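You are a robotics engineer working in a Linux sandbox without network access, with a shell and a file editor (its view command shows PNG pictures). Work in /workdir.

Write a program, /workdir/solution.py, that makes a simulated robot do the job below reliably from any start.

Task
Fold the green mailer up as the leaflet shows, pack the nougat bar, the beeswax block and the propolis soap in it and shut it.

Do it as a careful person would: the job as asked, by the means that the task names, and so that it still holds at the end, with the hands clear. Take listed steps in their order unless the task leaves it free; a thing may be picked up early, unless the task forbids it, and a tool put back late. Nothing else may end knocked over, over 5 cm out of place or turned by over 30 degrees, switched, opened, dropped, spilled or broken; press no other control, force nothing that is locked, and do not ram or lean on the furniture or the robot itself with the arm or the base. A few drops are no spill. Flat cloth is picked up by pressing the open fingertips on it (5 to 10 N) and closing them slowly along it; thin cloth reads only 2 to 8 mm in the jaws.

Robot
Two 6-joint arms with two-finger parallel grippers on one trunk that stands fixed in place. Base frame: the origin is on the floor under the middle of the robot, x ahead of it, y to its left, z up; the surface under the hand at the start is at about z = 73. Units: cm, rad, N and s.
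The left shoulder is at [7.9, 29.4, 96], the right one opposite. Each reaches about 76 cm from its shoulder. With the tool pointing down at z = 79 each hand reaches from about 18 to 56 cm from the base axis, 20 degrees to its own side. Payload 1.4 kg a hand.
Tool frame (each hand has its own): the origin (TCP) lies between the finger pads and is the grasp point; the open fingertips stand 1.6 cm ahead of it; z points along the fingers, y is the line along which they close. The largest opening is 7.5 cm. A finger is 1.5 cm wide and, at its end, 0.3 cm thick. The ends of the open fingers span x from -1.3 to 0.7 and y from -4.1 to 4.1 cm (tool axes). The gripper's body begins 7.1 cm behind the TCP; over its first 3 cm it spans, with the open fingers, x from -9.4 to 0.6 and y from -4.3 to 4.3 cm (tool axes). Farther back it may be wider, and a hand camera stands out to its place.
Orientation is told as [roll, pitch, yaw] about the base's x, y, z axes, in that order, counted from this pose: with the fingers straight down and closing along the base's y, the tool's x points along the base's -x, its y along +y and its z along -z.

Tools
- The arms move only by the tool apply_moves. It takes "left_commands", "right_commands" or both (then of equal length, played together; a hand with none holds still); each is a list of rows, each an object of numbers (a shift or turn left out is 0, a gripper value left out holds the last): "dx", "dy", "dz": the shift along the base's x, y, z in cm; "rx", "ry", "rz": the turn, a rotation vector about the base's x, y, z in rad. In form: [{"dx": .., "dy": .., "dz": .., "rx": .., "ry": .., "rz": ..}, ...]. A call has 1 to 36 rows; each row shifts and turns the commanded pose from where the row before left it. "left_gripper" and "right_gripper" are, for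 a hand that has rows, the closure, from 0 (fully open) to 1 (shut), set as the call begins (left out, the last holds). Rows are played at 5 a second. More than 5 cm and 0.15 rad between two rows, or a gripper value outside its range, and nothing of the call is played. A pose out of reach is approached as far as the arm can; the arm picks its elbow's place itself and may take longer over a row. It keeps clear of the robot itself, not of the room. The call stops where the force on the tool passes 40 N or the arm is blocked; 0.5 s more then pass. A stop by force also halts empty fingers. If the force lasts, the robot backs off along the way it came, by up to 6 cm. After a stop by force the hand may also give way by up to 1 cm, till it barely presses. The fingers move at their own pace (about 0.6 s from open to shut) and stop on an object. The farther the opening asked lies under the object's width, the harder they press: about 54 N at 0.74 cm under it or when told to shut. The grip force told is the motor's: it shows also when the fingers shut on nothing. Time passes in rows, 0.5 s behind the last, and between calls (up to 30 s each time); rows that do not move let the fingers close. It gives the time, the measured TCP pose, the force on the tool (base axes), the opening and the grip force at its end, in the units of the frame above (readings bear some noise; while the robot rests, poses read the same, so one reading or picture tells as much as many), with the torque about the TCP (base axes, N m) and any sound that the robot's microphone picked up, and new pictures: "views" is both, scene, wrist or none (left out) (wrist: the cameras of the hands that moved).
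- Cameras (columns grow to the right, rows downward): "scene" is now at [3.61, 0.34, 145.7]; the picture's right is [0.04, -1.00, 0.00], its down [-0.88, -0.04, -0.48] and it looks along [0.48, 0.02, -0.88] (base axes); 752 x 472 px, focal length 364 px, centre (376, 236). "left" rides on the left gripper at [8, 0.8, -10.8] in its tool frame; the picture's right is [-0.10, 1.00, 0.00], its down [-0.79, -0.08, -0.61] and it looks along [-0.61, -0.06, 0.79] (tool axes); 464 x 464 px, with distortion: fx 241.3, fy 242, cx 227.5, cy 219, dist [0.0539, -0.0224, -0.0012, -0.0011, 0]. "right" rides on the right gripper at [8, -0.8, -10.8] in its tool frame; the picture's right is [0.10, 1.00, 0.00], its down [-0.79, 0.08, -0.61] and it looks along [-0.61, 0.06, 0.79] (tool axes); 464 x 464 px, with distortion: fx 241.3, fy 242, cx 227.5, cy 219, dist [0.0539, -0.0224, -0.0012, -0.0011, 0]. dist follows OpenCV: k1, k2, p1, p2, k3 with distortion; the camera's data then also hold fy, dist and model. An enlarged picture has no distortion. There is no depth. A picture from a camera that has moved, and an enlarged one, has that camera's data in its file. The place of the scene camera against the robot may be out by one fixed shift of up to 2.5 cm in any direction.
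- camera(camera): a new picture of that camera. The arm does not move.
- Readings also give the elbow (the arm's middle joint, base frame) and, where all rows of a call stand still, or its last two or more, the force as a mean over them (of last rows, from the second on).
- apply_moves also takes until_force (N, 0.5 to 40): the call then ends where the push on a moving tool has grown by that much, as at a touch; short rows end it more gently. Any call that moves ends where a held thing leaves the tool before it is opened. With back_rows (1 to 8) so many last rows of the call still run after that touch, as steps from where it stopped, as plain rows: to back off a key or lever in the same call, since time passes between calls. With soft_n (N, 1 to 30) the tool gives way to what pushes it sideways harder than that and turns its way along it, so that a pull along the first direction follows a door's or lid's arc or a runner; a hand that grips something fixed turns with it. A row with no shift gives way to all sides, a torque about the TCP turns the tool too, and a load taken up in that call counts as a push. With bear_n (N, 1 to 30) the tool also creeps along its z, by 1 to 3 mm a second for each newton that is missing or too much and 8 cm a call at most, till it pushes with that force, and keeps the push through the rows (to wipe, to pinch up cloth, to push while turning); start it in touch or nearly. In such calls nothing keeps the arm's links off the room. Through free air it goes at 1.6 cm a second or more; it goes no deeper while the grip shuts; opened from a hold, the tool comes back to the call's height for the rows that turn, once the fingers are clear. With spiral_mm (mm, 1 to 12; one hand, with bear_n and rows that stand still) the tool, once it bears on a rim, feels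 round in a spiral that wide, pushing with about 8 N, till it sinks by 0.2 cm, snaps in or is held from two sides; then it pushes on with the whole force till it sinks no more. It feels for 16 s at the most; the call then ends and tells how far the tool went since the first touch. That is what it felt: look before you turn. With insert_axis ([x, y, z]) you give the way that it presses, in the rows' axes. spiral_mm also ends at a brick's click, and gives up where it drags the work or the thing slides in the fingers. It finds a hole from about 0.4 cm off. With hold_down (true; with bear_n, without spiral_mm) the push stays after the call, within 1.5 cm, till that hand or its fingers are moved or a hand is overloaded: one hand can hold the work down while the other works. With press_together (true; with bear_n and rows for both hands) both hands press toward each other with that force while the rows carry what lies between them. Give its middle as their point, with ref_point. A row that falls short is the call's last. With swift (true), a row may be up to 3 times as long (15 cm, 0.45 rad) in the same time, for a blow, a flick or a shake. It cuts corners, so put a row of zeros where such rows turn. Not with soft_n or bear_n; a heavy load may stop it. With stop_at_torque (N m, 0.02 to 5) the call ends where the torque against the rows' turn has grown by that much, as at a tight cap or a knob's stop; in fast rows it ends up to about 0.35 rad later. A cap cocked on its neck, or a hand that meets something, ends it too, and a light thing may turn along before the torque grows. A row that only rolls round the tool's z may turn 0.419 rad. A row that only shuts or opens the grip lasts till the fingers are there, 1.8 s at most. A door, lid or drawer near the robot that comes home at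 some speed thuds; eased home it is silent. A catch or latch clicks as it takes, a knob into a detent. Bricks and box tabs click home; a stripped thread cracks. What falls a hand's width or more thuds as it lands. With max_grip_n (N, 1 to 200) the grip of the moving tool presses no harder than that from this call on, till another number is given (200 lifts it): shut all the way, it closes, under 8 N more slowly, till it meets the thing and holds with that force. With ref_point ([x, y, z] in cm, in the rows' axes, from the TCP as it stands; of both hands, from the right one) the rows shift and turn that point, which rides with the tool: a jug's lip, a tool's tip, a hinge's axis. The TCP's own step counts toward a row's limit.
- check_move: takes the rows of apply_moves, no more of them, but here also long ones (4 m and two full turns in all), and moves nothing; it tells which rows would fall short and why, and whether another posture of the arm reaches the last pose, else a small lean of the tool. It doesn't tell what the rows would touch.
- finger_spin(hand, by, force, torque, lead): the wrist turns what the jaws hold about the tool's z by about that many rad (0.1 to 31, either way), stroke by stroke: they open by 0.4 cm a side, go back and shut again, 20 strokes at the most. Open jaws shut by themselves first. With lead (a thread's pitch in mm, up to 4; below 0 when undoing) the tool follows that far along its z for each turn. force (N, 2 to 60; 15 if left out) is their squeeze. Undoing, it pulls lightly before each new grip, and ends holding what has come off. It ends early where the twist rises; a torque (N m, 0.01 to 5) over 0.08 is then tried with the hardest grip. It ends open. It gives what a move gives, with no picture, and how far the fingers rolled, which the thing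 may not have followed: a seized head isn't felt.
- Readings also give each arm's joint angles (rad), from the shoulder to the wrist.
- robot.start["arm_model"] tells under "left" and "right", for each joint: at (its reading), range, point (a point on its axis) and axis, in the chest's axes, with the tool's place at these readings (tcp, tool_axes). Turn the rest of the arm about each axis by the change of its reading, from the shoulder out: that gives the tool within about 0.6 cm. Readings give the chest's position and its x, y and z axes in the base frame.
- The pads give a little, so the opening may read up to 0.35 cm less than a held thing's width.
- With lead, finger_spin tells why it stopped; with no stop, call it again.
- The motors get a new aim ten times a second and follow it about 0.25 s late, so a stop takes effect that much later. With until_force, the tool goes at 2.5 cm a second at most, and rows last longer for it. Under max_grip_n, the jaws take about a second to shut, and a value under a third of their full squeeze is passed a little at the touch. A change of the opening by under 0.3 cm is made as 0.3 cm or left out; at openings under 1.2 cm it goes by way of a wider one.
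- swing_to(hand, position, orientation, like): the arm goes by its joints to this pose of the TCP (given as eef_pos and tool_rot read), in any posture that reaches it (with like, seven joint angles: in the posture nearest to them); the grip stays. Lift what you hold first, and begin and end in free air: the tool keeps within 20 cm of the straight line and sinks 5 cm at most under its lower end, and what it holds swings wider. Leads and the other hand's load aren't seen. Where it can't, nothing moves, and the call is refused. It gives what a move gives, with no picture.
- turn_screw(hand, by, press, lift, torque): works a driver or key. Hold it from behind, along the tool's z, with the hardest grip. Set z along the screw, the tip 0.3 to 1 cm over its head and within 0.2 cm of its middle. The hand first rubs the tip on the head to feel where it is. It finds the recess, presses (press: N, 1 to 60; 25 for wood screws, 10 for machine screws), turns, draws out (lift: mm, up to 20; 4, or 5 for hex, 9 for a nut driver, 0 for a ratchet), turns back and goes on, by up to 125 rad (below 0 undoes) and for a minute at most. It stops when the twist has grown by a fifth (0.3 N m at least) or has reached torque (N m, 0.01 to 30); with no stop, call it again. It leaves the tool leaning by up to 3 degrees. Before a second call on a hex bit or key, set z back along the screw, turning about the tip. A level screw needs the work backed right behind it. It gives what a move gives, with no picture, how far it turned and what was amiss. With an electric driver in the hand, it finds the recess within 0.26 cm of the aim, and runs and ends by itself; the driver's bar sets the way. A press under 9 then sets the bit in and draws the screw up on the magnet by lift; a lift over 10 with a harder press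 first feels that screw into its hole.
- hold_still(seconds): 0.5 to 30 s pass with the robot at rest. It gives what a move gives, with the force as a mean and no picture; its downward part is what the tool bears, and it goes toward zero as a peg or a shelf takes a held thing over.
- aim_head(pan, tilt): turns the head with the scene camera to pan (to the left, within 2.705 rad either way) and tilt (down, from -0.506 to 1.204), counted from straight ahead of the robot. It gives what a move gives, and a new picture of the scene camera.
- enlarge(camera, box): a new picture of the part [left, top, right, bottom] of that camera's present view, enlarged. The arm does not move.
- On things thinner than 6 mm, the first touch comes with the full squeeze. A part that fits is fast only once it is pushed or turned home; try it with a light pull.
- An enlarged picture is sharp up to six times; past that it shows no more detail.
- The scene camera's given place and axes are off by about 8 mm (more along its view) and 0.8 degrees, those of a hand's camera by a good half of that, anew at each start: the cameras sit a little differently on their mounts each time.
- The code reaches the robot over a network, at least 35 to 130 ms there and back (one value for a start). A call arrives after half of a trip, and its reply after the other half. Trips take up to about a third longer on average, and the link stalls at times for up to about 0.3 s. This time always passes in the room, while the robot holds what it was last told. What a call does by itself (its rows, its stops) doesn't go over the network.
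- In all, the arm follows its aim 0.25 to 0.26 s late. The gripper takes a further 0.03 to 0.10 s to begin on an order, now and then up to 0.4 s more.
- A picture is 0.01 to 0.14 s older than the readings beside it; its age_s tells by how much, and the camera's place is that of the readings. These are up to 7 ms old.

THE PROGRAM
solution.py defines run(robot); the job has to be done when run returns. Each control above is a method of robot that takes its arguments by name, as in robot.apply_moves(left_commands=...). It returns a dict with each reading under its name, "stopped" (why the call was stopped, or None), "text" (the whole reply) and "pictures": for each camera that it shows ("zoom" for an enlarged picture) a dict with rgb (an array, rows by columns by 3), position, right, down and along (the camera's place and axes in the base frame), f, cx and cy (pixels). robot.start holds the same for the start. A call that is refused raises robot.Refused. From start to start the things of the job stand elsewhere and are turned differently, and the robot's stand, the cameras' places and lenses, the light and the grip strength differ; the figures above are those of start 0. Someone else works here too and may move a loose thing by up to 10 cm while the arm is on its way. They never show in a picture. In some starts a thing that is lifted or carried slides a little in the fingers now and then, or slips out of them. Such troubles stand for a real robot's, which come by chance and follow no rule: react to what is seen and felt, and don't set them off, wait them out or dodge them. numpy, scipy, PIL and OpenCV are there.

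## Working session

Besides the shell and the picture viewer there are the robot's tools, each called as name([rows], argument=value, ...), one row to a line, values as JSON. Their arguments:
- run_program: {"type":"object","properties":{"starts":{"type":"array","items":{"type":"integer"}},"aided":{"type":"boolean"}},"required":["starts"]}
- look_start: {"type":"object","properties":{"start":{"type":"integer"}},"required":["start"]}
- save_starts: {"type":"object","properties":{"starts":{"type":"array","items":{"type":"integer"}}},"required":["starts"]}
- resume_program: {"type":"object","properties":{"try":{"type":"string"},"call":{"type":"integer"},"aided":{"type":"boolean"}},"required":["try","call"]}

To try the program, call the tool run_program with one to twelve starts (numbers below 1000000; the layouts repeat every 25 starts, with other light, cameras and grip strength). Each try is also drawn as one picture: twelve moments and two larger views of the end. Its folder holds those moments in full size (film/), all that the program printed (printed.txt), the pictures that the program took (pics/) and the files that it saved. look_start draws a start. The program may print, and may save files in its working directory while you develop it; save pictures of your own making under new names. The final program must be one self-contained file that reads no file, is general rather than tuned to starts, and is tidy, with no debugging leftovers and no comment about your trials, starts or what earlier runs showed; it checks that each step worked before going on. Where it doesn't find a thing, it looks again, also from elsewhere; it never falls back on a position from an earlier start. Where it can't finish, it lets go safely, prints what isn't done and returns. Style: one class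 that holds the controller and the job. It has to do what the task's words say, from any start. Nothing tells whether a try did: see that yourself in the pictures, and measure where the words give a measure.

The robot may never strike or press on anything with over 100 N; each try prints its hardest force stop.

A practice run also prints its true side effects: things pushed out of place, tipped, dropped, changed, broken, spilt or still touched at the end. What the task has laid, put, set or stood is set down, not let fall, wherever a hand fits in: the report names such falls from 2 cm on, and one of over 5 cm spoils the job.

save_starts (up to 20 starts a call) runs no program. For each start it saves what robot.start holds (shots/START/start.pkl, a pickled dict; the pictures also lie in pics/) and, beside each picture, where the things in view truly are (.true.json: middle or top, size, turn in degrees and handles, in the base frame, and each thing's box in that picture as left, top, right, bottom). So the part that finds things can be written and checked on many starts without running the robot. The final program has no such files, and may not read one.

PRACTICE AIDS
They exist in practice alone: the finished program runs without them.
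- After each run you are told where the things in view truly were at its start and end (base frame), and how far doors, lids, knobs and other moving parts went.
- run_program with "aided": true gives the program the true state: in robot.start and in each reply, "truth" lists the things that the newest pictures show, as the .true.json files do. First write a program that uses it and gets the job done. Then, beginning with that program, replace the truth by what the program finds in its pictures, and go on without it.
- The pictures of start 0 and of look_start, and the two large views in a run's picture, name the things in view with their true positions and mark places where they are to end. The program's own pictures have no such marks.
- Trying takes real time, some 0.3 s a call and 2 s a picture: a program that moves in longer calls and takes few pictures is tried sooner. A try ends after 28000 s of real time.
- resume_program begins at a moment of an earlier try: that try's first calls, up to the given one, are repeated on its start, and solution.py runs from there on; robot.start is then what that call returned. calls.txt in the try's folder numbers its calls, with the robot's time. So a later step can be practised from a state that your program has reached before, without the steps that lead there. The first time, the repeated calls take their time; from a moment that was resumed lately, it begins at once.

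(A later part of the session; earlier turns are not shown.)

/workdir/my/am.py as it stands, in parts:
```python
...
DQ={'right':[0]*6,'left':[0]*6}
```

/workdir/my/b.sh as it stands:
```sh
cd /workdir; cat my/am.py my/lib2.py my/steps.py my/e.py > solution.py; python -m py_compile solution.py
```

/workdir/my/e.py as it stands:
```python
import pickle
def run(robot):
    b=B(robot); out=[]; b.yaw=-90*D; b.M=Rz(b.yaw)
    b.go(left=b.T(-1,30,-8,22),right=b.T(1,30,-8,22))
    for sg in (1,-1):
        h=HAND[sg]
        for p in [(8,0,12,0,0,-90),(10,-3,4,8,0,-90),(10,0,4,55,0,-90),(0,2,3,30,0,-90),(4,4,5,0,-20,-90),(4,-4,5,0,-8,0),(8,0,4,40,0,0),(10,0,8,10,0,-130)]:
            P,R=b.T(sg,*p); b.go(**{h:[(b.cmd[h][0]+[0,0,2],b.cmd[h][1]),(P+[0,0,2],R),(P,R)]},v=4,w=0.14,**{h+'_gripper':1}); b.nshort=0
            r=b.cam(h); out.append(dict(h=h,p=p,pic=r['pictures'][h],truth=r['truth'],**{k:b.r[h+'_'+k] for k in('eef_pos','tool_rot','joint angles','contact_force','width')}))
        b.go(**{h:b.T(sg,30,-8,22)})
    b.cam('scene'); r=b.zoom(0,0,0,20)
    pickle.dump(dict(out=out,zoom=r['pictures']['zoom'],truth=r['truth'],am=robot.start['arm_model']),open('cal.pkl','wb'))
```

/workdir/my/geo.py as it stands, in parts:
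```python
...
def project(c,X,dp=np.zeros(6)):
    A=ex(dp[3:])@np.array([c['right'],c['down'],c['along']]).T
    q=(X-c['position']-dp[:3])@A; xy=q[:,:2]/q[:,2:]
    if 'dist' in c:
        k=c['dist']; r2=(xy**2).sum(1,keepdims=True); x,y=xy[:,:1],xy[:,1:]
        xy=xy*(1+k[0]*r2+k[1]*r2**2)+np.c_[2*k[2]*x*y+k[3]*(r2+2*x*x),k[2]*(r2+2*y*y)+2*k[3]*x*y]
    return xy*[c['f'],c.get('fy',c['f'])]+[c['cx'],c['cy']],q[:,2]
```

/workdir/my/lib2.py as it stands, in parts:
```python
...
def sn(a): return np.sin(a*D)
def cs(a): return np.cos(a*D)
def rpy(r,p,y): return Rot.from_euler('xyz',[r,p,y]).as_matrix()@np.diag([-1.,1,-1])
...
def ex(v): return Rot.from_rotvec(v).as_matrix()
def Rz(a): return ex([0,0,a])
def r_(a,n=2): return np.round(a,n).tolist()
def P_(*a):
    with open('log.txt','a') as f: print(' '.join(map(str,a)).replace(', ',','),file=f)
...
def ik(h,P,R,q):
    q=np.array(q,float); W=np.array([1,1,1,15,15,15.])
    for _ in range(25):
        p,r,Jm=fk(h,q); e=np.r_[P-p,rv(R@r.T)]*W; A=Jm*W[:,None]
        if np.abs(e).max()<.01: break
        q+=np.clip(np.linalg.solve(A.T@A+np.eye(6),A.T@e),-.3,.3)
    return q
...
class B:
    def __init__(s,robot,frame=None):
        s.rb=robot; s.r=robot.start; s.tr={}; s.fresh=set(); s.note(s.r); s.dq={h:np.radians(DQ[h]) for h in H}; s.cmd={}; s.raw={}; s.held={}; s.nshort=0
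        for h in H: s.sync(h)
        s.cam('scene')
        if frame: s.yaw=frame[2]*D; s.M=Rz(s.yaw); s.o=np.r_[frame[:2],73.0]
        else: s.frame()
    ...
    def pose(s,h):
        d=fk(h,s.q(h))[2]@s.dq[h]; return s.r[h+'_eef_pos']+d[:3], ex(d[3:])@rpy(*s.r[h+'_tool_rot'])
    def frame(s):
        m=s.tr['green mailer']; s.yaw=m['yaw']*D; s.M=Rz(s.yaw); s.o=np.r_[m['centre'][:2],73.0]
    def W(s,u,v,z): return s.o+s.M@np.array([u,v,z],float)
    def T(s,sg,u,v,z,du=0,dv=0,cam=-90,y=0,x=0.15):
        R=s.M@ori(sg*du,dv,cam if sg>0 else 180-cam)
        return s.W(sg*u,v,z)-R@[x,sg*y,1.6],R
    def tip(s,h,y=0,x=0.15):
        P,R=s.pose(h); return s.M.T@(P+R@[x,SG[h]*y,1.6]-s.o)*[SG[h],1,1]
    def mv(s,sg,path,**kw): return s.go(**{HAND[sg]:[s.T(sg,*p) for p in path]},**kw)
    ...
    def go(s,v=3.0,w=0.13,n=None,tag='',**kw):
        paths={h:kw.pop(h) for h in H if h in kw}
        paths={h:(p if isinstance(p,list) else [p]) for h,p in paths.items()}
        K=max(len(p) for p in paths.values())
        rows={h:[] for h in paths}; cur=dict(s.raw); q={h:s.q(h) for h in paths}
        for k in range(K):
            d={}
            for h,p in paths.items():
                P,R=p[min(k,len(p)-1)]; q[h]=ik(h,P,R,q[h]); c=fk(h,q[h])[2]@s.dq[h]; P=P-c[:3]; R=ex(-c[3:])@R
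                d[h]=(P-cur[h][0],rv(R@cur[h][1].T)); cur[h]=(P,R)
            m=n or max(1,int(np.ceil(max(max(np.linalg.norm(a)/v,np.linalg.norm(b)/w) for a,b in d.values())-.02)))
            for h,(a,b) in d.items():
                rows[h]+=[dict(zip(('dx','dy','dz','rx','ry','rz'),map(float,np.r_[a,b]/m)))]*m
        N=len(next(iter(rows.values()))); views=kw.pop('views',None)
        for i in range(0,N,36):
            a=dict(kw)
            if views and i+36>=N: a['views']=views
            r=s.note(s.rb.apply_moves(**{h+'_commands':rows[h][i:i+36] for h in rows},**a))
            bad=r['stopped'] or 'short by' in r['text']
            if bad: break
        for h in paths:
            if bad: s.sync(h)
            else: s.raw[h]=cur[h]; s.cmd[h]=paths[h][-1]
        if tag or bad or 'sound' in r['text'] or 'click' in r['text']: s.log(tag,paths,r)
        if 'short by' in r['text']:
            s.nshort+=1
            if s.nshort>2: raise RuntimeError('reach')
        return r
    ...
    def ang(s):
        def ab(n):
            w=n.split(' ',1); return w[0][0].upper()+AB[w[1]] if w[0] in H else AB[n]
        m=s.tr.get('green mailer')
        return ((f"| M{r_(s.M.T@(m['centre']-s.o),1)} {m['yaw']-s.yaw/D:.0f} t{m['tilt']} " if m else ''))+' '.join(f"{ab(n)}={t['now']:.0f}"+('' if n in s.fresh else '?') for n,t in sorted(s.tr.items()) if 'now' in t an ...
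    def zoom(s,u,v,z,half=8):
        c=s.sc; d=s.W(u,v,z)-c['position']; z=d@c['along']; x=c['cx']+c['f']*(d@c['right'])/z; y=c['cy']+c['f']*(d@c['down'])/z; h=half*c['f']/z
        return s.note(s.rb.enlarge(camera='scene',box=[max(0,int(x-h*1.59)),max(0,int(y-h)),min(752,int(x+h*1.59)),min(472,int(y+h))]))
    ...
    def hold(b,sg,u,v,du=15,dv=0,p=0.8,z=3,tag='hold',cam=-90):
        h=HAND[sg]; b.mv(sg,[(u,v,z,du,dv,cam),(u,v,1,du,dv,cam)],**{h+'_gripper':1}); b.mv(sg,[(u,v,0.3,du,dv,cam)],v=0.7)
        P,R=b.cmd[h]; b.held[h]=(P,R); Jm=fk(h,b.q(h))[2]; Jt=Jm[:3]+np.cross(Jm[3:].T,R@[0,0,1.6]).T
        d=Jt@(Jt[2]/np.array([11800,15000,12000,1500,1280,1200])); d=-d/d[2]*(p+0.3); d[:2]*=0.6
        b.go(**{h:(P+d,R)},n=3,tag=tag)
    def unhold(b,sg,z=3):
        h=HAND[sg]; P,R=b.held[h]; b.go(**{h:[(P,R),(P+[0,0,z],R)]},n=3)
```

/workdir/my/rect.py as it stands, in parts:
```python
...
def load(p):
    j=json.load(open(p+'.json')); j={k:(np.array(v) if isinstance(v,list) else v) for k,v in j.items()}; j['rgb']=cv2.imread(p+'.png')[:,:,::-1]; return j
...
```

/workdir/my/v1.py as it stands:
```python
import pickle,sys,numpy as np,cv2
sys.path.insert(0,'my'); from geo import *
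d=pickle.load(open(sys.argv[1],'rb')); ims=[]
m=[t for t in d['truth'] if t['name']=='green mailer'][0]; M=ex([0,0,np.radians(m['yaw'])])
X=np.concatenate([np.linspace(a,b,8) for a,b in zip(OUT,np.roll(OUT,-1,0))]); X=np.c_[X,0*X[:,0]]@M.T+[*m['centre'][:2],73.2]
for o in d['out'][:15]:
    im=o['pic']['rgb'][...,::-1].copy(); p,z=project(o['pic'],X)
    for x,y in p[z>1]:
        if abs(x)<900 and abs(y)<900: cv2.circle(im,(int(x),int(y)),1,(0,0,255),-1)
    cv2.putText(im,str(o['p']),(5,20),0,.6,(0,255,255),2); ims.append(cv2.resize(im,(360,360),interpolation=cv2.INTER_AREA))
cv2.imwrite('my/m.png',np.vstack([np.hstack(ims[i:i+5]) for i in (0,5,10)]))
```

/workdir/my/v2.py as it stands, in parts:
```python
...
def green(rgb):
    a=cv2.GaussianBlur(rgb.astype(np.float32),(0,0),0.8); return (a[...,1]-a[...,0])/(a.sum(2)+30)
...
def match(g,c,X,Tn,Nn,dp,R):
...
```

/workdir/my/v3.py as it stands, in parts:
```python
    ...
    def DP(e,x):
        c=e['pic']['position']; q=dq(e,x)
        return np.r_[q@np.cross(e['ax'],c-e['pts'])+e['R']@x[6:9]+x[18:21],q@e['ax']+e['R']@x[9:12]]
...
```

```bash
cd /workdir; d=$(ls -d runs/*|tail -1); cut -c1-200 $d/log.txt; python my/v2.py $d/cal.pkl; python my/v3.py $d/cal2.pkl; tail -2 $d/calls.txt
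```

```text
[27.0]  l:[9.37,-0.94,14.17] e[0.0,0.0,0.0] F[3,2,0] w0.0  <left hand ou=row 8 (row 8: joint 4 at its end (1 is at the shoulder); short by 1.3 cm and 0.0 rad)> | M[0.0,0.0,0.1] 78 t0 
[27.8]  l:[9.36,-0.87,14.93] e[0.0,0.0,0.0] F[1,1,2] w0.0  <left hand ou=row 1 (row 1: joint 4 at its end (1 is at the shoulder); short by 1.5 cm and 0.0 rad)> | M[0.0,0.0,0.1] 78 t0 
[28.7]  l:[9.19,-0.51,15.44] e[0.0,0.0,0.0] F[-1,-1,2] w0.0  <left hand ou=row 1 (row 1: joint 4 at its end (1 is at the shoulder); short by 1.6 cm and 0.0 rad)> | M[0.0,0.0,0.1] 78 t0 
[29.7]  l:[9.26,-0.64,15.73] e[0.0,0.0,0.0] F[-4,-8,-2] w0.0  <left hand ou=row 1 (row 1: joint 4 at its end (1 is at the shoulder); short by 1.5 cm and 0.0 rad)> | M[0.0,0.0,0.1] 78 t0 
[30.6]  l:[9.32,-0.8,15.99] e[0.0,0.0,0.0] F[-2,-2,-2] w0.0  <left hand ou=row 1 (row 1: joint 4 at its end (1 is at the shoulder); short by 1.5 cm and 0.0 rad)> | M[0.0,0.0,0.1] 78 t0 
[31.4]  l:[9.48,-0.94,16.48] e[0.0,0.0,0.0] F[-1,-1,-2] w0.0  <left hand ou=row 1 (row 1: joint 4 at its end (1 is at the shoulder); short by 1.6 cm and 0.0 rad)> | M[0.0,0.0,0.1] 78 t0 
[32.3]  l:[9.46,-0.96,16.9] e[0.0,0.0,0.0] F[-2,-4,-2] w0.0  <left hand ou=row 1 (row 1: joint 4 at its end (1 is at the shoulder); short by 1.6 cm and 0.0 rad)> | M[0.0,0.0,0.1] 78 t0 
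[33.1]  l:[9.56,-1.08,17.26] e[0.0,0.0,0.0] F[1,3,0] w0.0  <left hand ou=row 1 (row 1: joint 4 at its end (1 is at the shoulder); short by 1.5 cm and 0.0 rad)> | M[0.0,0.0,0.1] 78 t0 
r (8,0,12,0,0,-90)       155 0.48 tip [-0.03 -0.28  0.26] rot tool [ 0.4 -0.2 -2.3] base [-0.4 -0.2  2.3]
r (10,-3,4,8,0,-90)      99 0.49 tip [ 0.14 -0.32  0.05] rot tool [ 0.1  0.2 -2.3] base [-0.1 -0.2  2.3]
r (10,0,4,55,0,-90)      176 0.71 tip [ 0.08 -0.45 -0.03] rot tool [-0.  -0.7 -2.2] base [ 0.  -2.2  0.7]
r (0,2,3,30,0,-90)       191 0.80 tip [ 0.28 -0.17 -0.32] rot tool [-0.  -0.1 -2.3] base [ 0.  -1.2  2. ]
r (4,4,5,0,-20,-90)      137 0.46 tip [ 0.21 -0.36 -0.1 ] rot tool [ 0.3  0.4 -2.4] base [-1.1  0.4  2.2]
r (4,-4,5,0,-8,0)        235 0.63 tip [ 0.39 -0.01 -0.12] rot tool [-1.  -0.1 -2.5] base [-0.3  1.   2.5]
r (8,0,4,40,0,0)         277 0.67 tip [ 0.35  0.   -0.08] rot tool [-0.6 -0.5 -2.2] base [ 0.5 -0.9  2. ]
r (10,0,8,10,0,-130)     151 0.59 tip [-0.06 -0.39 -0.01] rot tool [ 0.2  0.4 -2.3] base [0.1 0.  2.3]
l (8,0,12,0,0,-90)       46 1.16 tip [ 5.35 -2.22 -1.9 ] rot tool [ -2.6   4.5 -12.8] base [ 2.9  4.3 12.8]
l (10,-3,4,8,0,-90)      9 0.58 tip [ 2.48 -1.69 -0.38] rot tool [ 2.8 -9.5  4. ] base [-2.9 -9.5 -4. ]
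l (10,0,4,55,0,-90)      250 0.67 tip [-0.59 -0.74  1.01] rot tool [ 5.6 -5.7 -2.1] base [-5.7 -5.7  2.1]
l (0,2,3,30,0,-90)       253 0.65 tip [-1.21 -0.36  0.25] rot tool [ 4.8 -4.  -2.1] base [-4.8 -4.   2.1]
l (4,4,5,0,-20,-90)      255 0.65 tip [-1.19 -0.35  0.21] rot tool [ 4.7 -3.9 -2.2] base [-4.8 -3.9  2.1]
l (4,-4,5,0,-8,0)        256 0.64 tip [-1.24 -0.37  0.19] rot tool [ 4.7 -4.  -2.1] base [-4.8 -4.   2.1]
l (8,0,4,40,0,0)         255 0.65 tip [-1.13 -0.44  0.3 ] rot tool [ 4.7 -4.  -2.1] base [-4.8 -4.   2.1]
l (10,0,8,10,0,-130)     256 0.63 tip [-1.12 -0.49  0.29] rot tool [ 4.7 -4.  -2.1] base [-4.8 -3.9  2. ]
[-0.16 -0.89 -2.01  0.   -0.01  0.01]
right offsets px 0.86 dq [-0.25  0.51 -0.9   0.85 -0.04 -2.63] mount [-0.04 -0.07  0.25] [-0.33 -0.39 -0.09] sag [-0.  0.  0.  0. -0.  0.] [ 0.  0. -0.] 
   resid [0.09 0.12 0.14 0.24 0.25 0.12] tip mean [ 0.14 -0.28 -0.05] sd [0.13 0.1  0.07]
right +sag px 0.84 dq [-0.25  0.57 -0.9   0.86 -0.04 -2.63] mount [-0.05 -0.07  0.26] [-0.31 -0.38 -0.09] sag [-0.   -0.05 -0.01  0.68  0.01  0.14] [ 0.  0. -0.] 
   resid [0.1  0.12 0.14 0.24 0.23 0.12] tip mean [ 0.14 -0.28 -0.04] sd [0.12 0.1  0.07]
right +base px 0.83 dq [-0.26  0.4  -0.71  0.82 -0.04 -2.65] mount [-0.04 -0.08  0.23] [-0.32 -0.39 -0.08] sag [ 0.   -0.02 -0.01  0.59  0.02  0.15] [ 0.05  0.05 -0.04] 
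   resid [0.09 0.13 0.14 0.24 0.23 0.12] tip mean [ 0.14 -0.27 -0.06] sd [0.12 0.09 0.07]
fk [ 0.01 -0.01 -0.01] [0.03 0.01 0.03]
[[228.93 191.77]] [[229.23 191.53]]
left offsets px 4.03 dq [ 0.18 -5.17  6.18 -5.61 -1.89  2.14] mount [1.26 0.61 0.96] [ 0.35 -0.26 -0.28] sag [ 0. -0.  0.  0. -0.  0.] [-0.  0. -0.] 
   resid [2.34 0.6  0.83 2.55 3.58 4.31] tip mean [ 0.48 -1.29  1.43] sd [0.06 0.04 0.02]
left +sag px 3.90 dq [ 0.16 -0.86  6.68 -6.83 -1.89  2.14] mount [1.14 0.55 1.06] [ 0.35 -0.24 -0.26] sag [ 0.   -3.72  2.62  1.   -0.01  0.  ] [-0.  0. -0.] 
   resid [2.32 0.59 0.86 2.57 3.6  4.31] tip mean [ 0.35 -1.21  1.53] sd [0.09 0.05 0.06]
left +base px 3.88 dq [ 0.1  -0.88  6.21 -6.46 -1.92  2.09] mount [0.91 0.42 0.94] [ 0.31 -0.19 -0.22] sag [-0.   -3.74  2.5   0.99 -0.01  0.  ] [-0.32  0.14 -0.42] 
   resid [2.31 0.59 0.85 2.57 3.6  4.31] tip mean [ 0.09 -1.05  1.39] sd [0.09 0.05 0.06]
fk [-0.    0.01 -0.01] [0.01 0.03 0.02]
[[226.   193.81]] [[220.75 215.35]]
37 35.4 s camera
38 35.5 s enlarge
```

```bash
cd /workdir; sed -i "s/for o in d\['out'\]\[:15\]/for o in d['out'][int(sys.argv[2]):int(sys.argv[2])+5]/; s/np.vstack(\[np.hstack(ims\[i:i+5\]) for i in (0,5,10)\])/np.hstack(ims)/" my/v1.py; python my/v1.py runs/034_start15/cal.pkl 7; python -c "
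import pickle;d=pickle.load(open('runs/034_start15/cal.pkl','rb'))
for e in d['out'][7:12]: print(e['joint angles'],e['eef_pos'],e['pic']['age_s'])"
```

```text
[0.223, 0.764, 0.0, 1.412, 0.925, 1.4, 0.915] [45.61, -14.55, 82.71] 0.044
[0.52, 1.129, 0.0, 0.468, 1.571, 1.567, 0.518] [44.85, 5.15, 88.77] 0.042
[0.522, 1.089, 0.0, 0.511, 1.548, 1.573, 0.518] [44.89, 5.15, 89.53] 0.017
[0.52, 1.073, 0.0, 0.518, 1.532, 1.569, 0.522] [45.21, 5.01, 90.04] 0.039
[0.52, 1.056, 0.0, 0.539, 1.527, 1.571, 0.522] [45.08, 5.08, 90.33] 0.027
```

View /workdir/my/m.png

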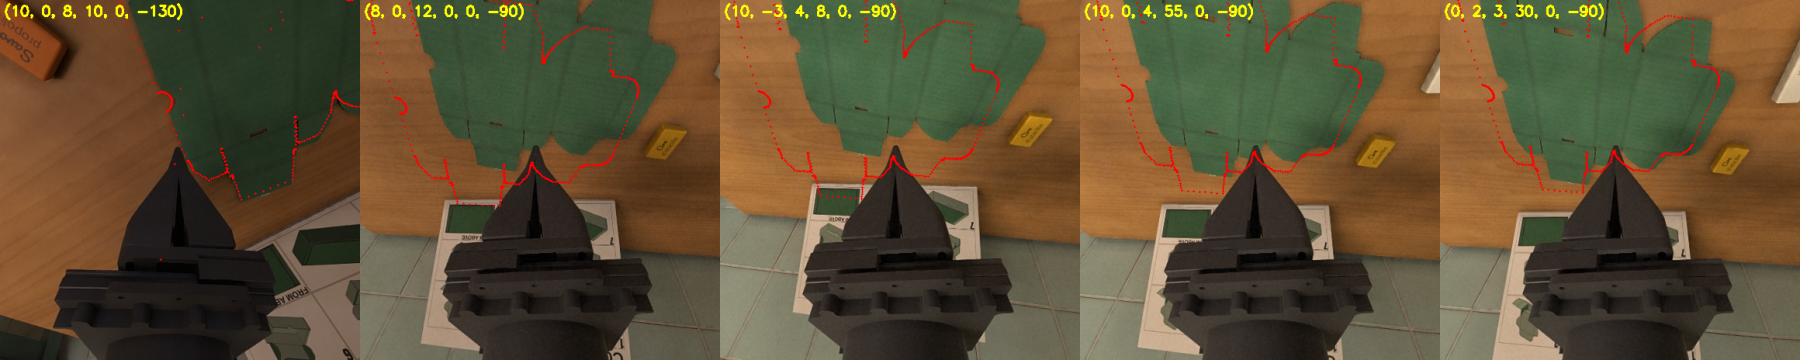

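```bash
cd /workdir
python - <<'E'
s=open('/workdir/my/e.py').read()
s=s.replace("b.yaw=-90*D; b.M=Rz(b.yaw)","b.yaw=-90*D; b.M=Rz(b.yaw); b.o[:2]=39,0")
s=s.replace("(8,0,12,0,0,-90)","(8,0,10,0,-10,-90)").replace("b.T(-1,30,-8,22),right=b.T(1,30,-8,22)","b.T(-1,30,-6,22,0,-10),right=b.T(1,30,-6,22,0,-10)").replace("b.T(sg,30,-8,22)","b.T(sg,30,-6,22,0,-10)").replace("b.zoom(0,0,0,20)","b.zoom(0,6,0,22)")
open('/workdir/my/e.py','w').write(s)
E
bash my/b.sh; python - <<'E'
import json
print(sorted({t['foot_top_z'][0] for s in range(25) for t in json.load(open(f'/workdir/shots/{s}/pics/000_scene.true.json'))['things'] if 'foot_top_z' in t and 'ear' not in t['name']}))
E
```

```text
[73.0]
```

run_program(starts=[15], aided=true)

```text
start 15: the program ran to its end; ended at 47 s after 38 calls; force stops 0; side effects: none; picture: runs/035_start15/film.png
truly, at the start (base frame, cm): green mailer middle [45.6, -4.2, 73.1], turned -12.0 degrees; nougat bar middle [41.9, 25.3, 73.8], turned 0.0 degrees; green mailer inside top [45.6, -3.8, 73.3], turned -12.0 degrees; beeswax block middle [56.5, 21.8, 73.8], turned 171.0 degrees; propolis soap middle [33.4, -20.3, 73.9], turned -162.0 degrees; green mailer left front ear middle [34.4, -8.9, 73.1], turned to -0.0 degrees (shut 90.0, open 0.0); green mailer front wall middle [44.1, -11.0, 73.1], turned to 0.0 degrees (shut 90.0, open 0.0); green mailer left outer wall middle [35.0, -2.0, 73.1], turned to -0.0 degrees (shut 90.0, open 0.0); green mailer left wall top middle [32.3, -1.5, 73.1], turned to -0.0 degrees (shut 90.0, open 0.0); green mailer left inner wall middle [29.7, -0.9, 73.1], turned to 0.0 degrees (shut 90.0, open 0.0); green mailer right front ear middle [53.9, -12.9, 73.1], turned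 to -0.0 degrees (shut 90.0, open 0.0); green mailer left lid wing middle [39.7, 11.4, 73.1], turned to 0.0 degrees (shut 90.0, open 0.0); green mailer left back ear middle [37.2, 4.6, 73.1], turned to 0.0 degrees (shut 90.0, open 0.0); green mailer back wall middle [47.0, 2.8, 73.1], turned to -0.0 degrees (shut 90.0, open 0.0); green mailer right outer wall middle [56.1, -6.3, 73.1], turned to -0.0 degrees (shut 90.0, open 0.0); green mailer right wall top middle [58.8, -6.9, 73.1], turned to -0.0 degrees (shut 90.0, open 0.0)
truly, at the end (base frame, cm): green mailer middle [45.6, -4.2, 73.1], turned -12.0 degrees; nougat bar middle [41.9, 25.3, 73.8], turned 0.0 degrees; green mailer inside top [45.6, -3.8, 73.3], turned -12.0 degrees; beeswax block middle [56.5, 21.8, 73.8], turned 171.0 degrees; propolis soap middle [33.4, -20.3, 73.9], turned -162.0 degrees; green mailer left lid wing middle [39.7, 11.4, 73.1], turned to 0.0 degrees (shut 90.0, open 0.0); green mailer left front ear middle [34.4, -8.9, 73.1], turned to -0.0 degrees (shut 90.0, open 0.0); green mailer front wall middle [44.1, -11.0, 73.1], turned to 0.0 degrees (shut 90.0, open 0.0); green mailer tuck flap middle [49.7, 15.9, 73.1], turned to -0.0 degrees (shut 90.0, open 0.0); green mailer lid middle [48.4, 9.5, 73.1], turned to -0.0 degrees (shut 90.0, open 0.0); green mailer left back ear middle [37.2, 4.6, 73.1], turned to 0.0 degrees (shut 90.0, open 0.0); green mailer right front ear middle [53.9, -12.9, 73.1], turned to -0.0 degrees (shut 90.0, open 0.0); green mailer left outer wall middle [35.0, -2.0, 73.1], turned to -0.0 degrees (shut 90.0, open 0.0); green mailer left wall top middle [32.3, -1.5, 73.1], turned to -0.0 degrees (shut 90.0, open 0.0); green mailer left inner wall middle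 [29.7, -0.9, 73.1], turned to 0.0 degrees (shut 90.0, open 0.0); green mailer back wall middle [47.0, 2.8, 73.1], turned to -0.0 degrees (shut 90.0, open 0.0)
truly, parts that move: green mailer left front ear turns from 90 (shut) to 0 (open) degrees: -0 at the start, -0 to -0 on the way, -0 at the end; green mailer front wall turns from 90 (shut) to 0 (open) degrees: 0 at the start, 0 to 0 on the way, 0 at the end; green mailer left outer wall turns from 90 (shut) to 0 (open) degrees: -0 at the start, -0 to -0 on the way, -0 at the end; green mailer left wall top turns from 90 (shut) to 0 (open) degrees: -0 at the start, -0 to -0 on the way, -0 at the end; green mailer left inner wall turns from 90 (shut) to 0 (open) degrees: 0 at the start, 0 to 0 on the way, 0 at the end; green mailer right front ear turns from 90 (shut) to 0 (open) degrees: -0 at the start, -0 to -0 on the way, -0 at the end; green mailer left lid wing turns from 90 (shut) to 0 (open) degrees: 0 at the start, 0 to 0 on the way, 0 at the end; green mailer left back ear turns from 90 (shut) to 0 (open) degrees: 0 at the start, 0 to 0 on the way, 0 at the end
```

```bash
cd /workdir; d=$(ls -d runs/*|tail -1); cut -c1-200 $d/log.txt; python my/v2.py $d/cal.pkl | grep ^l; python my/v3.py $d/cal2.pkl | grep -A1 offsets; tail -2 $d/calls.txt
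```

```text
l (8,0,10,0,-10,-90)     166 0.71 tip [-0.61 -0.8   0.48] rot tool [ 5.1 -4.3 -2.2] base [-5.4 -4.3  1.3]
l (10,-3,4,8,0,-90)      95 1.61 tip [ 0.39 -1.77  0.38] rot tool [-8.7  3.  -4.2] base [8.7 3.6 3.8]
l (10,0,4,55,0,-90)      192 0.59 tip [-0.43  0.7   1.22] rot tool [ 3.4 -2.7  2.5] base [-3.4 -3.7  0.7]
l (0,2,3,30,0,-90)       146 0.61 tip [-0.49 -0.29  1.27] rot tool [ 4.4 -3.3  0.4] base [-4.4 -3.   1.3]
l (4,4,5,0,-20,-90)      225 0.65 tip [-0.67 -1.05  0.92] rot tool [ 4.8 -3.3 -2.9] base [-5.5 -3.3  1. ]
l (4,-4,5,0,-8,0)        160 0.62 tip [-1.1  -1.09  0.19] rot tool [-1.1 -6.1 -2.8] base [-6.4 -1.1  2. ]
l (8,0,4,40,0,0)         243 0.61 tip [-0.46 -0.04  1.4 ] rot tool [-2.4 -4.5  0.9] base [-4.5 -2.4  0.9]
l (10,0,8,10,0,-130)     191 0.68 tip [-0.07 -0.4   1.13] rot tool [ 5.7 -1.2 -1.3] base [-3.7 -4.2  2.1]
right offsets px 1.03 dq [-0.17  0.39 -0.89  1.07  0.02 -2.61] mount [-0.04 -0.12  0.3 ] [-0.29 -0.39 -0.06] sag [ 0. -0.  0. -0.  0. -0.] [-0. -0. -0.] 
   resid [0.08 0.1  0.09 0.19 0.19 0.13] tip mean [ 0.13 -0.22  0.03] sd [0.12 0.09 0.09]
--
left offsets px 3.37 dq [ 0.16 -2.6   5.97 -7.95 -2.63  2.09] mount [ 0.12  0.19 -0.98] [ 0.13 -1.14 -0.15] sag [-0.  0.  0. -0.  0.  0.] [-0.  0. -0.] 
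   resid [0.36 0.39 0.22 4.36 2.56 0.71] tip mean [-0.38 -0.95 -0.16] sd [0.3  0.23 0.52]
37 46.7 s camera
38 46.8 s enlargecut: runs/035_start15/log.txt: No such file or directory
```

```bash
cd /workdir
cat > my/v4.py <<'E'
import pickle,sys,numpy as np,cv2
sys.path.insert(0,'my'); from v2 import *
d=pickle.load(open(sys.argv[1],'rb'))
tr={t['name']:t for t in d['truth']}; m=tr['green mailer']; M=ex([0,0,np.radians(m['yaw'])]); o=np.r_[m['centre'][:2],73.2]
X=np.c_[P2,0*P2[:,0]]@M.T+o; Nn=np.c_[N2,0*P2[:,0]]@M.T; Tn=np.cross([0,0,1],Nn)
def coarse(g,c):
    gb=cv2.GaussianBlur(np.where(g>0.06,1.,np.where(g<-0.05,-1.,0)),(0,0),3); best=(-1e9,None)
    d=X-c['position']; vis=d@c['along']>0.55*np.linalg.norm(d,axis=1)
    for roll in (-.07,-.035,0,.035,.07):
        dp=np.r_[0,0,0,roll*c['along']]; p=project(c,X[vis],dp)[0]; n=project(c,(X+.1*Nn)[vis],dp)[0]-p; n/=np.linalg.norm(n,axis=1,keepdims=True)
        S=np.mgrid[-60:61:3,-60:61:3].reshape(2,-1).T; f=lambda q:mc(gb,[q[...,1],q[...,0]],order=0)
        sc=(np.maximum(f(p-5*n+S[:,None]),0)*np.maximum(-f(p+5*n+S[:,None]),0)).sum(1); k=sc.argmax()
        if sc[k]>best[0]: best=(sc[k],dp+np.r_[0,0,0,(S[k,1]*c['right']-S[k,0]*c['down'])/c['f']*.85])
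    return best[1]
for e in d['out']:
    c=e['pic']; g=green(c['rgb']); dp=coarse(g,c)
    for R in (20,14,8,4,3):
        ok,q,n=match(g,c,X,Tn,Nn,dp,R)
        r=least_squares(lambda x:np.r_[((project(c,X[ok],x)[0]-q[ok])*n[ok]).sum(1),x/[2,2,2,.1,.1,.1]],dp,loss='soft_l1',f_scale=R/6); dp=r.x
    e['dp']=dp; e['mt']=(X[ok],q[ok],n[ok]); print(e['h'][0],ok.sum(),'%.2f'%np.std(r.fun[:-6]),np.round(np.degrees(dp[3:]),1),end=';')
print(); pickle.dump(d,open(sys.argv[1].replace('cal.pkl','cal2.pkl'),'wb'))
E
python my/v4.py runs/035_start15/cal.pkl; python my/v3.py runs/035_start15/cal2.pkl | tail -8
```

```text
r 234 0.57 [-0.8  0.2  2.7];r 207 0.74 [ 0.1 -0.4  2.3];r 195 0.66 [ 0.3 -1.9  1.1];r 140 0.69 [-0.3 -1.7  1.8];r 186 0.64 [-1.   0.   2.2];r 156 0.70 [-0.4  0.7  2.5];r 220 0.65 [ 0.2 -1.1  2. ];r 143 0.70 [ 0.  -0.7  2.5];l 263 0.53 [-5.4 -3.5  1.7];l 241 0.63 [-4.8 -3.7  2.4];l 192 0.59 [-3.4 -3.6  0.7];l 145 0.57 [-4.4 -3.   1.3];l 224 0.66 [-5.5 -3.3  1. ];l 160 0.59 [-6.5 -1.1  1.9];l 243 0.62 [-4.5 -2.4  0.8];l 191 0.67 [-3.7 -4.2  2.1];
left offsets px 2.19 dq [ 0.17 -2.39  5.6  -7.59 -2.7   2.06] mount [ 0.14  0.21 -1.1 ] [ 0.19 -1.08 -0.16] sag [ 0.  0.  0. -0.  0.  0.] [-0.  0. -0.] 
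   resid [0.24 0.14 0.17 0.27 0.26 0.35] tip mean [-0.37 -0.99 -0.15] sd [0.29 0.23 0.51]
left +sag px 1.81 dq [ 0.34 -3.6   4.91 -7.82 -2.3   2.26] mount [ 0.1   0.24 -1.07] [ 0.51 -0.84 -0.16] sag [-0.    0.62  1.6  -2.76  3.13  0.12] [-0.  0. -0.] 
   resid [0.18 0.14 0.19 0.21 0.19 0.33] tip mean [-0.39 -0.94 -0.1 ] sd [0.23 0.21 0.5 ]
left +base px 1.20 dq [ 0.23 -2.84  2.38 -5.9  -2.38  2.24] mount [ 0.04  0.12 -0.64] [ 0.37 -0.51 -0.12] sag [ 0.    0.78  0.55 -1.11  1.59  0.15] [-0.96  0.67 -0.19] 
   resid [0.08 0.08 0.14 0.2  0.16 0.23] tip mean [-0.41 -0.72  0.28] sd [0.25 0.33 0.41]
fk [0.01 0.   0.  ] [0.03 0.02 0.02]
[[226.77 192.68]] [[225.78 185.6 ]]
```

View /workdir/my/m.png

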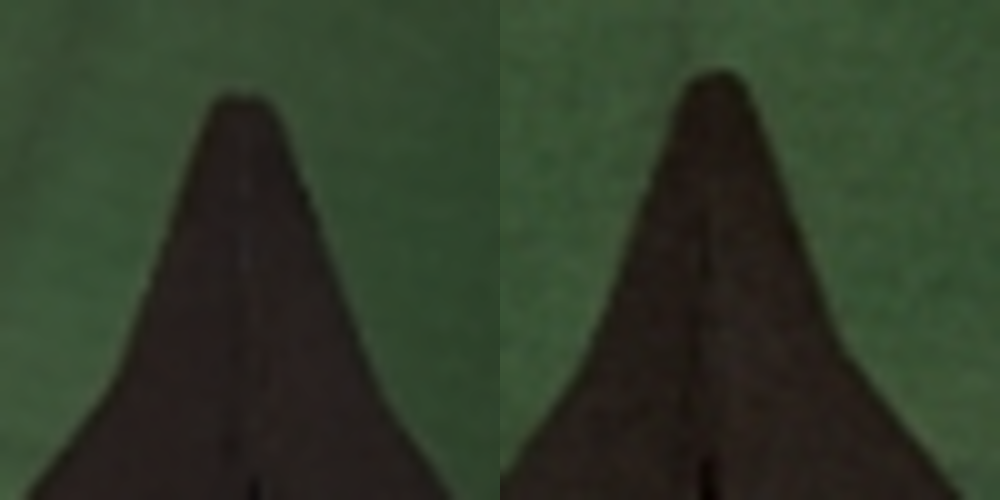

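```bash
cd /workdir; cat > my/v3.py <<'E'
import pickle,sys,numpy as np,cv2
sys.path.insert(0,'my'); from v2 import *
J6=[0,1,3,4,5,6]
def fk(m,q):
    R=np.eye(3); t=np.zeros(3); pts=[];ax=[]
    for k,j in enumerate(J6):
        p=R@m['point'][j]+t; a=R@m['axis'][j]; a/=np.linalg.norm(a); pts.append(p); ax.append(a)
        Q=ex(a*(q[k]-m['at'][j])); R=Q@R; t=Q@(t-p)+p
    return R@m['tcp']+t+[0,0,96],R@np.array(m['tool_axes']).T,np.array(pts)+[0,0,96],np.array(ax)
for fn in sys.argv[1:]:
 d=pickle.load(open(fn,'rb'))
 for h in ('right','left'):
    E=[e for e in d['out'] if e['h']==h]; m=d['am'][h]
    for e in E:
        e['q']=np.array(e['joint angles'])[J6]; P,R,pts,ax=fk(m,e['q']); e['P'],e['R']=P,R; e['tip']=P+R@[0,0,1.6]
        e['tau']=np.cross(ax,P+R@[-3,0,-12]-pts)[:,2]*-1/30
    def true(e,x):
        P,R,_,_=fk(m,e['q']+x[:6]+x[12:18]*e['tau']); return P+x[18:21],R
    def DP(e,x):
        P,R=true(e,x); c=e['pic']['position']; Q=R@e['R'].T
        return np.r_[P+Q@(c-e['P'])+R@x[6:9]-c,Rot.from_matrix(ex(R@x[9:12])@Q).as_rotvec()]
    b=[.07]*6+[.4]*3+[.008]*3
    for name,pri in (('offs',b+[1e-5]*6+[1e-3]*3),('sag ',b+[.03]*6+[1e-3]*3),('base',b+[1e-5]*6+[.7]*3),('both',b+[.03]*6+[.7]*3)):
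        f=lambda x:np.r_[np.concatenate([((project(e['pic'],e['mt'][0],DP(e,x))[0]-e['mt'][1])*e['mt'][2]).sum(1) for e in E])/10,x/pri]
        r=least_squares(f,np.zeros(21),x_scale=pri); x=r.x; err=[];tp=[]
        for e in E:
            c=e['pic']['position']; t=lambda dp:dp[:3]+ex(dp[3:])@(e['tip']-c)
            err.append(t(e['dp'])-t(DP(e,x))); P,R=true(e,x); tp.append(P+R@[0,0,1.6]-e['tip'])
        px=project(e['pic'],np.array([e['tip']+e['R']@[.6,0,0]]),np.r_[e['R']@x[6:9],e['R']@x[9:12]])[0][0]
        print(h[0],name,'%.2f'%(10*np.std(r.fun[:-21])),'dq',np.degrees(x[:6]).round(2).tolist(),'mt',x[6:9],'sag',np.degrees(x[13:17]).round(1),x[18:],'res',np.std(err,0),'tip',np.mean(tp,0),px.round(1))
E
python my/v3.py runs/035_start15/cal2.pkl runs/030_start10/cal2.pkl | tr -s ' '
```

```text
r offs 1.04 dq [-0.18, 0.38, -0.87, 1.04, 0.0, -2.68] mt [-0.04 -0.1 0.28] sag [-0. 0. -0. 0.] [-0. -0. -0.] res [0.08 0.09 0.09] tip [ 0.14 -0.23 0.02] [230.7 191. ]
r sag 1.02 dq [-0.16, 0.73, -1.08, 0.89, -0.01, -2.64] mt [-0.05 -0.11 0.27] sag [-0.3 0.5 -0.1 0. ] [-0. -0. -0.] res [0.07 0.09 0.1 ] tip [ 0.12 -0.22 0. ] [230.9 190.8]
r base 0.99 dq [-0.31, 0.07, -1.18, 1.51, -0.04, -2.72] mt [-0.08 -0.09 0.32] sag [ 0. 0. 0. -0.] [-0.17 -0. -0.3 ] res [0.07 0.09 0.09] tip [ 0.1 -0.26 0.04] [230.5 191.1]
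r both 0.99 dq [-0.3, 0.03, -1.23, 1.55, -0.02, -2.71] mt [-0.09 -0.08 0.31] sag [ 0. -0. 0.2 -0.4] [-0.19 -0.01 -0.33] res [0.07 0.09 0.09] tip [ 0.09 -0.25 0.03] [230.5 190.9]
l offs 2.22 dq [0.14, -2.36, 5.53, -7.78, -2.68, 2.23] mt [ 0.11 0.17 -1.08] sag [ 0. 0. -0. 0.] [-0. 0. -0.] res [0.24 0.15 0.16] tip [-0.33 -0.98 -0.05] [223.9 179.9]
l sag 1.83 dq [0.3, -3.66, 4.89, -7.96, -2.28, 2.42] mt [ 0.07 0.2 -1.03] sag [ 0.7 1.5 -2.7 3.4] [-0. 0. -0.] res [0.18 0.15 0.19] tip [-0.35 -0.93 0.01] [224.6 180.6]
l base 1.14 dq [-0.08, -0.34, 0.1, -4.98, -2.6, 2.2] mt [ 0.06 0.01 -0.25] sag [0. 0. 0. 0.] [-1.79 1.17 0.07] res [0.09 0.06 0.1 ] tip [-0.39 -0.51 0.69] [226.7 188.5]
l both 1.05 dq [0.03, -1.99, 0.53, -4.92, -2.42, 2.3] mt [ 0.03 0.02 -0.29] sag [ 0.8 0.1 -0.2 0.8] [-1.66 1.1 -0.17] res [0.07 0.07 0.1 ] tip [-0.41 -0.52 0.66] [226.9 188. ]
r offs 1.59 dq [-0.1, -0.22, -0.04, 0.32, 1.36, -1.08] mt [ 0.39 -0.11 0.03] sag [ 0. 0. 0. -0.] [ 0. -0. 0.] res [0.09 0.1 0.07] tip [ 0.24 -0.45 0.07] [228.4 198. ]
r sag 1.35 dq [-0.13, -0.67, 0.19, 0.48, 1.34, -1.17] mt [ 0.37 -0.08 0. ] sag [ 0.4 -0.6 2.2 -1.7] [ 0. -0. 0.] res [0.08 0.1 0.07] tip [ 0.26 -0.45 0.09] [228.2 197.9]
r base 1.28 dq [0.44, -0.04, 0.65, -0.28, 1.15, -0.71] mt [ 0.41 -0.15 -0.11] sag [ 0. 0. 0. -0.] [ 0.51 -0.19 0.26] res [0.08 0.06 0.08] tip [ 0.29 -0.39 -0.01] [229.6 196.9]
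r both 1.22 dq [0.42, -1.27, 0.99, 0.01, 1.23, -0.75] mt [ 0.36 -0.15 -0.13] sag [ 0.5 -0.3 0.9 -0.8] [ 0.49 -0.17 -0.09] res [0.07 0.06 0.08] tip [ 0.26 -0.41 -0.04] [229.5 196.4]
l offs 1.37 dq [-0.32, -0.62, 1.35, -1.57, -0.12, 1.86] mt [ 0.3 0.08 -0.05] sag [ 0. 0. -0. 0.] [-0. 0. -0.] res [0.1 0.09 0.08] tip [ 0.03 0.09 -0.05] [225.5 194. ]
l sag 1.30 dq [-0.32, -1.25, 1.38, -1.82, -0.03, 1.85] mt [0.26 0.1 0.01] sag [ 0.3 0.5 -0.7 1. ] [-0. 0. -0.] res [0.09 0.08 0.09] tip [ 0.01 0.14 -0.02] [225.8 194.3]
l base 1.21 dq [-0.11, -0.12, 0.48, -1.48, -0.13, 2.09] mt [0.29 0.06 0.21] sag [ 0. 0. 0. -0.] [-0.25 0.44 0.22] res [0.07 0.07 0.08] tip [0. 0.21 0.16] [225.9 196.6]
l both 1.19 dq [-0.13, -0.49, 0.54, -1.45, -0.11, 2.06] mt [0.28 0.07 0.23] sag [0.1 0. 0.5 0.3] [-0.26 0.43 0.15] res [0.07 0.08 0.08] tip [-0. 0.22 0.18] [225.9 196.9]
```

```bash
cd /workdir
sed -i "s/^DQ=.*/DQ={'right':[-.31,.07,-1.18,1.51,-.04,-2.72,-.17,0,-.3],'left':[-.08,-.34,.1,-4.98,-2.6,2.2,-1.79,1.17,.07]}/" my/am.py
python - <<'E'
s=open('/workdir/my/lib2.py').read()
s=s.replace("s.dq={h:np.radians(DQ[h]) for h in H};","s.dq={h:np.radians(DQ[h][:6]) for h in H}; s.sh={h:np.array(DQ[h][6:]) for h in H}; s.turn=0;")
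s=s.replace("d=fk(h,s.q(h))[2]@s.dq[h]; return s.r[h+'_eef_pos']+d[:3], ex(d[3:])@rpy(*s.r[h+'_tool_rot'])","P,R,_=fk(h,s.q(h)+s.dq[h]); return P+s.sh[h]+s.r[h+'_eef_pos']-fk(h,s.q(h))[0],R")
s=s.replace("q[h]=ik(h,P,R,q[h]); c=fk(h,q[h])[2]@s.dq[h]; P=P-c[:3]; R=ex(-c[3:])@R","q[h]=ik(h,P-s.sh[h],R,q[h]); P,R,_=fk(h,q[h]-s.dq[h])")
s=s.replace("s.yaw=m['yaw']*D;","s.yaw=(m['yaw']+s.turn)*D;").replace("{m['yaw']-s.yaw/D:.0f}","{m['yaw']+s.turn-s.yaw/D:.0f}")
s=s.replace("def frame(s):\n","def frame(s,turn=None):\n        if turn is not None: s.turn=turn\n")
open('/workdir/my/lib2.py','w').write(s)
E
cat > my/steps.py <<'E'
def drag(b,pts,goal,lean=20,p=0.0):
    "pts: work-frame (u,v) mirrored for left,right; goal (x,y,yaw of work frame)"
    def at(z): return dict(left=b.T(-1,*pts[0],z,lean),right=b.T(1,*pts[1],z,lean))
    b.go(**at(5),left_gripper=1,right_gripper=1); b.go(**at(1)); b.go(**at(p),v=.6,tag='press')
    a=np.r_[b.o[:2],b.yaw]; g=np.r_[goal[:2],goal[2]*D]; L=[];R=[]
    for t in np.linspace(0,1,9)[1:]:
        x=a+(g-a)*t; b.o[:2]=x[:2]; b.yaw=x[2]; b.M=Rz(x[2]); k=at(p); L.append(k['left']); R.append(k['right'])
    b.go(left=L,right=R,v=1.2,tag='drag'); b.go(**at(0.9),v=0.1); b.go(**at(4),tag='rel')
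def catch(b,sg,u,v,o,over=2.3,top=2.6,pz=0.1,sl=2):
    h=HAND[sg]
    def p(d,z,s=0): return (u+d,v+s,z,*o)
    b.mv(sg,[p(0.5,3.0,sl),p(0.5,1.0,sl)],**{h+'_gripper':1-2*abs(o[3])/7.5}); b.mv(sg,[p(0.5,pz,sl)],v=1)
    b.mv(sg,[p(-0.9,pz,-sl*.3),p(-0.9,pz,sl*.2),p(-over,pz)],v=0.6); P_('edge',r_(b.tip(h,o[3])))
    b.mv(sg,[p(-over,top)],v=1.3); P_('up',r_(b.tip(h,o[3])),b.ang())
E
cat > my/e.py <<'E'
def run(robot):
    b=B(robot); b.frame(-90)
    drag(b,((7,0),(3,0)),(38.5,-4,-90)); b.frame()
    b.hold(-1,7,-2.5,15,0,p=1.2); b.frame()
    A=1; y=-2; v=-2.8
    catch(b,A,9.45,v,(8,0,-90,y))
    b.mv(A,[(7.3,v,2.7,30,0,-90,y),(7.8,v,2.5,55,0,-90,y)],v=1); P_('lean',r_(b.tip('right',y)),b.ang()); b.zoom(6,0,0,10)
    b.mv(A,[(7.2,v,1.3,55,0,-90,y)],v=0.7); P_('under',r_(b.tip('right',y)),b.ang()); b.zoom(6,0,0,10)
    b.unhold(-1,2.5); b.hold(-1,0.8,v,30,0,p=1.2,z=3); b.zoom(3,0,0,10)
    for a in (45,60,75,90,105,120,135,148,160):
        r=3.8; b.mv(A,[(4.65+r*cs(a)+.1*sn(a),v,0.3+r*sn(a),np.interp(a,[45,90],[55,30]),0,-90,y)],v=1); P_(a,r_(b.tip('right',y)),r_(b.M.T@(b.pose('right')[0]-b.cmd['right'][0]),1),r_(b.M.T@b.r['right_contact_force'],0),b.ang())
    b.zoom(0,0,0,10)
    b.mv(A,[(4.65+r*cs(a)+.1*sn(a),v,0.3+r*sn(a),30,0,-90,y) for a,r in ((130,3.8),(100,4),(70,4.5),(50,6),(50,9))],v=1.5,tag='rel'); b.zoom(0,0,0,14)
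E
bash my/b.sh
```

```text
(no output)
```

resume_program(try="runs/035_start15", call=2, aided=true)

```text
start 15: the program ran to its end; ended at 50 s after 36 calls; force stops 1, the hardest at 47 N; side effects: parcel is still touched; picture: runs/036_start15/film.png
truly, at the start (base frame, cm): green mailer middle [45.6, -4.2, 73.1], turned -12.0 degrees; nougat bar middle [41.9, 25.3, 73.8], turned 0.0 degrees; green mailer inside top [45.6, -3.8, 73.3], turned -12.0 degrees; beeswax block middle [56.5, 21.8, 73.8], turned 171.0 degrees; propolis soap middle [33.4, -20.3, 73.9], turned -162.0 degrees; green mailer left front ear middle [34.4, -8.9, 73.1], turned to -0.0 degrees (shut 90.0, open 0.0); green mailer front wall middle [44.1, -11.0, 73.1], turned to 0.0 degrees (shut 90.0, open 0.0); green mailer left outer wall middle [35.0, -2.0, 73.1], turned to -0.0 degrees (shut 90.0, open 0.0); green mailer left wall top middle [32.3, -1.5, 73.1], turned to -0.0 degrees (shut 90.0, open 0.0); green mailer left inner wall middle [29.7, -0.9, 73.1], turned to 0.0 degrees (shut 90.0, open 0.0); green mailer right front ear middle [53.9, -12.9, 73.1], turned to -0.0 degrees (shut 90.0, open 0.0); green mailer left lid wing middle [39.7, 11.4, 73.1], turned to 0.0 degrees (shut 90.0, open 0.0); green mailer left back ear middle [37.2, 4.6, 73.1], turned to 0.0 degrees (shut 90.0, open 0.0); green mailer back wall middle [47.0, 2.8, 73.1], turned to -0.0 degrees (shut 90.0, open 0.0); green mailer right outer wall middle [56.1, -6.3, 73.1], turned to -0.0 degrees (shut 90.0, open 0.0); green mailer right wall top middle [58.8, -6.9, 73.1], turned to -0.0 degrees (shut 90.0, open 0.0)
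truly, at the end (base frame, cm): green mailer middle [41.8, -2.7, 73.1], turned -13.0 degrees; nougat bar middle [41.9, 25.3, 73.8], turned 0.0 degrees; green mailer inside top [41.9, -2.3, 73.3], turned -13.0 degrees; beeswax block middle [56.5, 21.8, 73.8], turned 171.0 degrees; propolis soap middle [33.4, -20.3, 73.9], turned -162.0 degrees; green mailer back wall middle [43.4, 4.2, 73.2], turned to 0.4 degrees (shut 90.0, open 0.0); green mailer front wall middle [40.2, -9.5, 73.2], turned to 0.9 degrees (shut 90.0, open 0.0); green mailer left outer wall middle [31.3, -0.2, 73.2], turned to 0.6 degrees (shut 90.0, open 0.0); green mailer left back ear middle [33.7, 6.4, 73.2], turned to 0.2 degrees (shut 90.0, open 0.0); green mailer left front ear middle [30.5, -7.1, 73.2], turned to 0.0 degrees (shut 90.0, open 0.0); green mailer left wall top middle [28.7, 0.5, 73.2], turned to -0.0 degrees (shut 90.0, open 0.0); green mailer right outer wall middle [52.3, -5.2, 73.2], turned to 0.3 degrees (shut 90.0, open 0.0); green mailer left inner wall middle [26.1, 1.1, 73.2], turned to -0.0 degrees (shut 90.0, open 0.0); green mailer lid middle [45.0, 10.9, 73.2], turned to 0.0 degrees (shut 90.0, open 0.0); green mailer right back ear middle [53.1, 1.7, 73.2], turned to 0.1 degrees (shut 90.0, open 0.0); green mailer right front ear middle [49.9, -11.7, 73.2], turned to 0.0 degrees (shut 90.0, open 0.0)
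truly, parts that move: green mailer left front ear turns from 90 (shut) to 0 (open) degrees: -0 at the start, -0 to -0 on the way, 0 at the end; green mailer front wall turns from 90 (shut) to 0 (open) degrees: 0 at the start, 0 to 2.7 on the way, 0.9 at the end; green mailer left outer wall turns from 90 (shut) to 0 (open) degrees: -0 at the start, -0 to 1.4 on the way, 0.6 at the end; green mailer left wall top turns from 90 (shut) to 0 (open) degrees: -0 at the start, -0 to -0 on the way, -0 at the end; green mailer left inner wall turns from 90 (shut) to 0 (open) degrees: 0 at the start, 0 to 0 on the way, -0 at the end; green mailer right front ear turns from 90 (shut) to 0 (open) degrees: -0 at the start, -0 to -0 on the way, 0 at the end; green mailer left lid wing turns from 90 (shut) to 0 (open) degrees: 0 at the start, 0 to 0.1 on the way, 0.1 at the end; green mailer left back ear turns from 90 (shut) to 0 (open) degrees: 0 at the start, 0 to 0.2 on the way, 0.2 at the end
```

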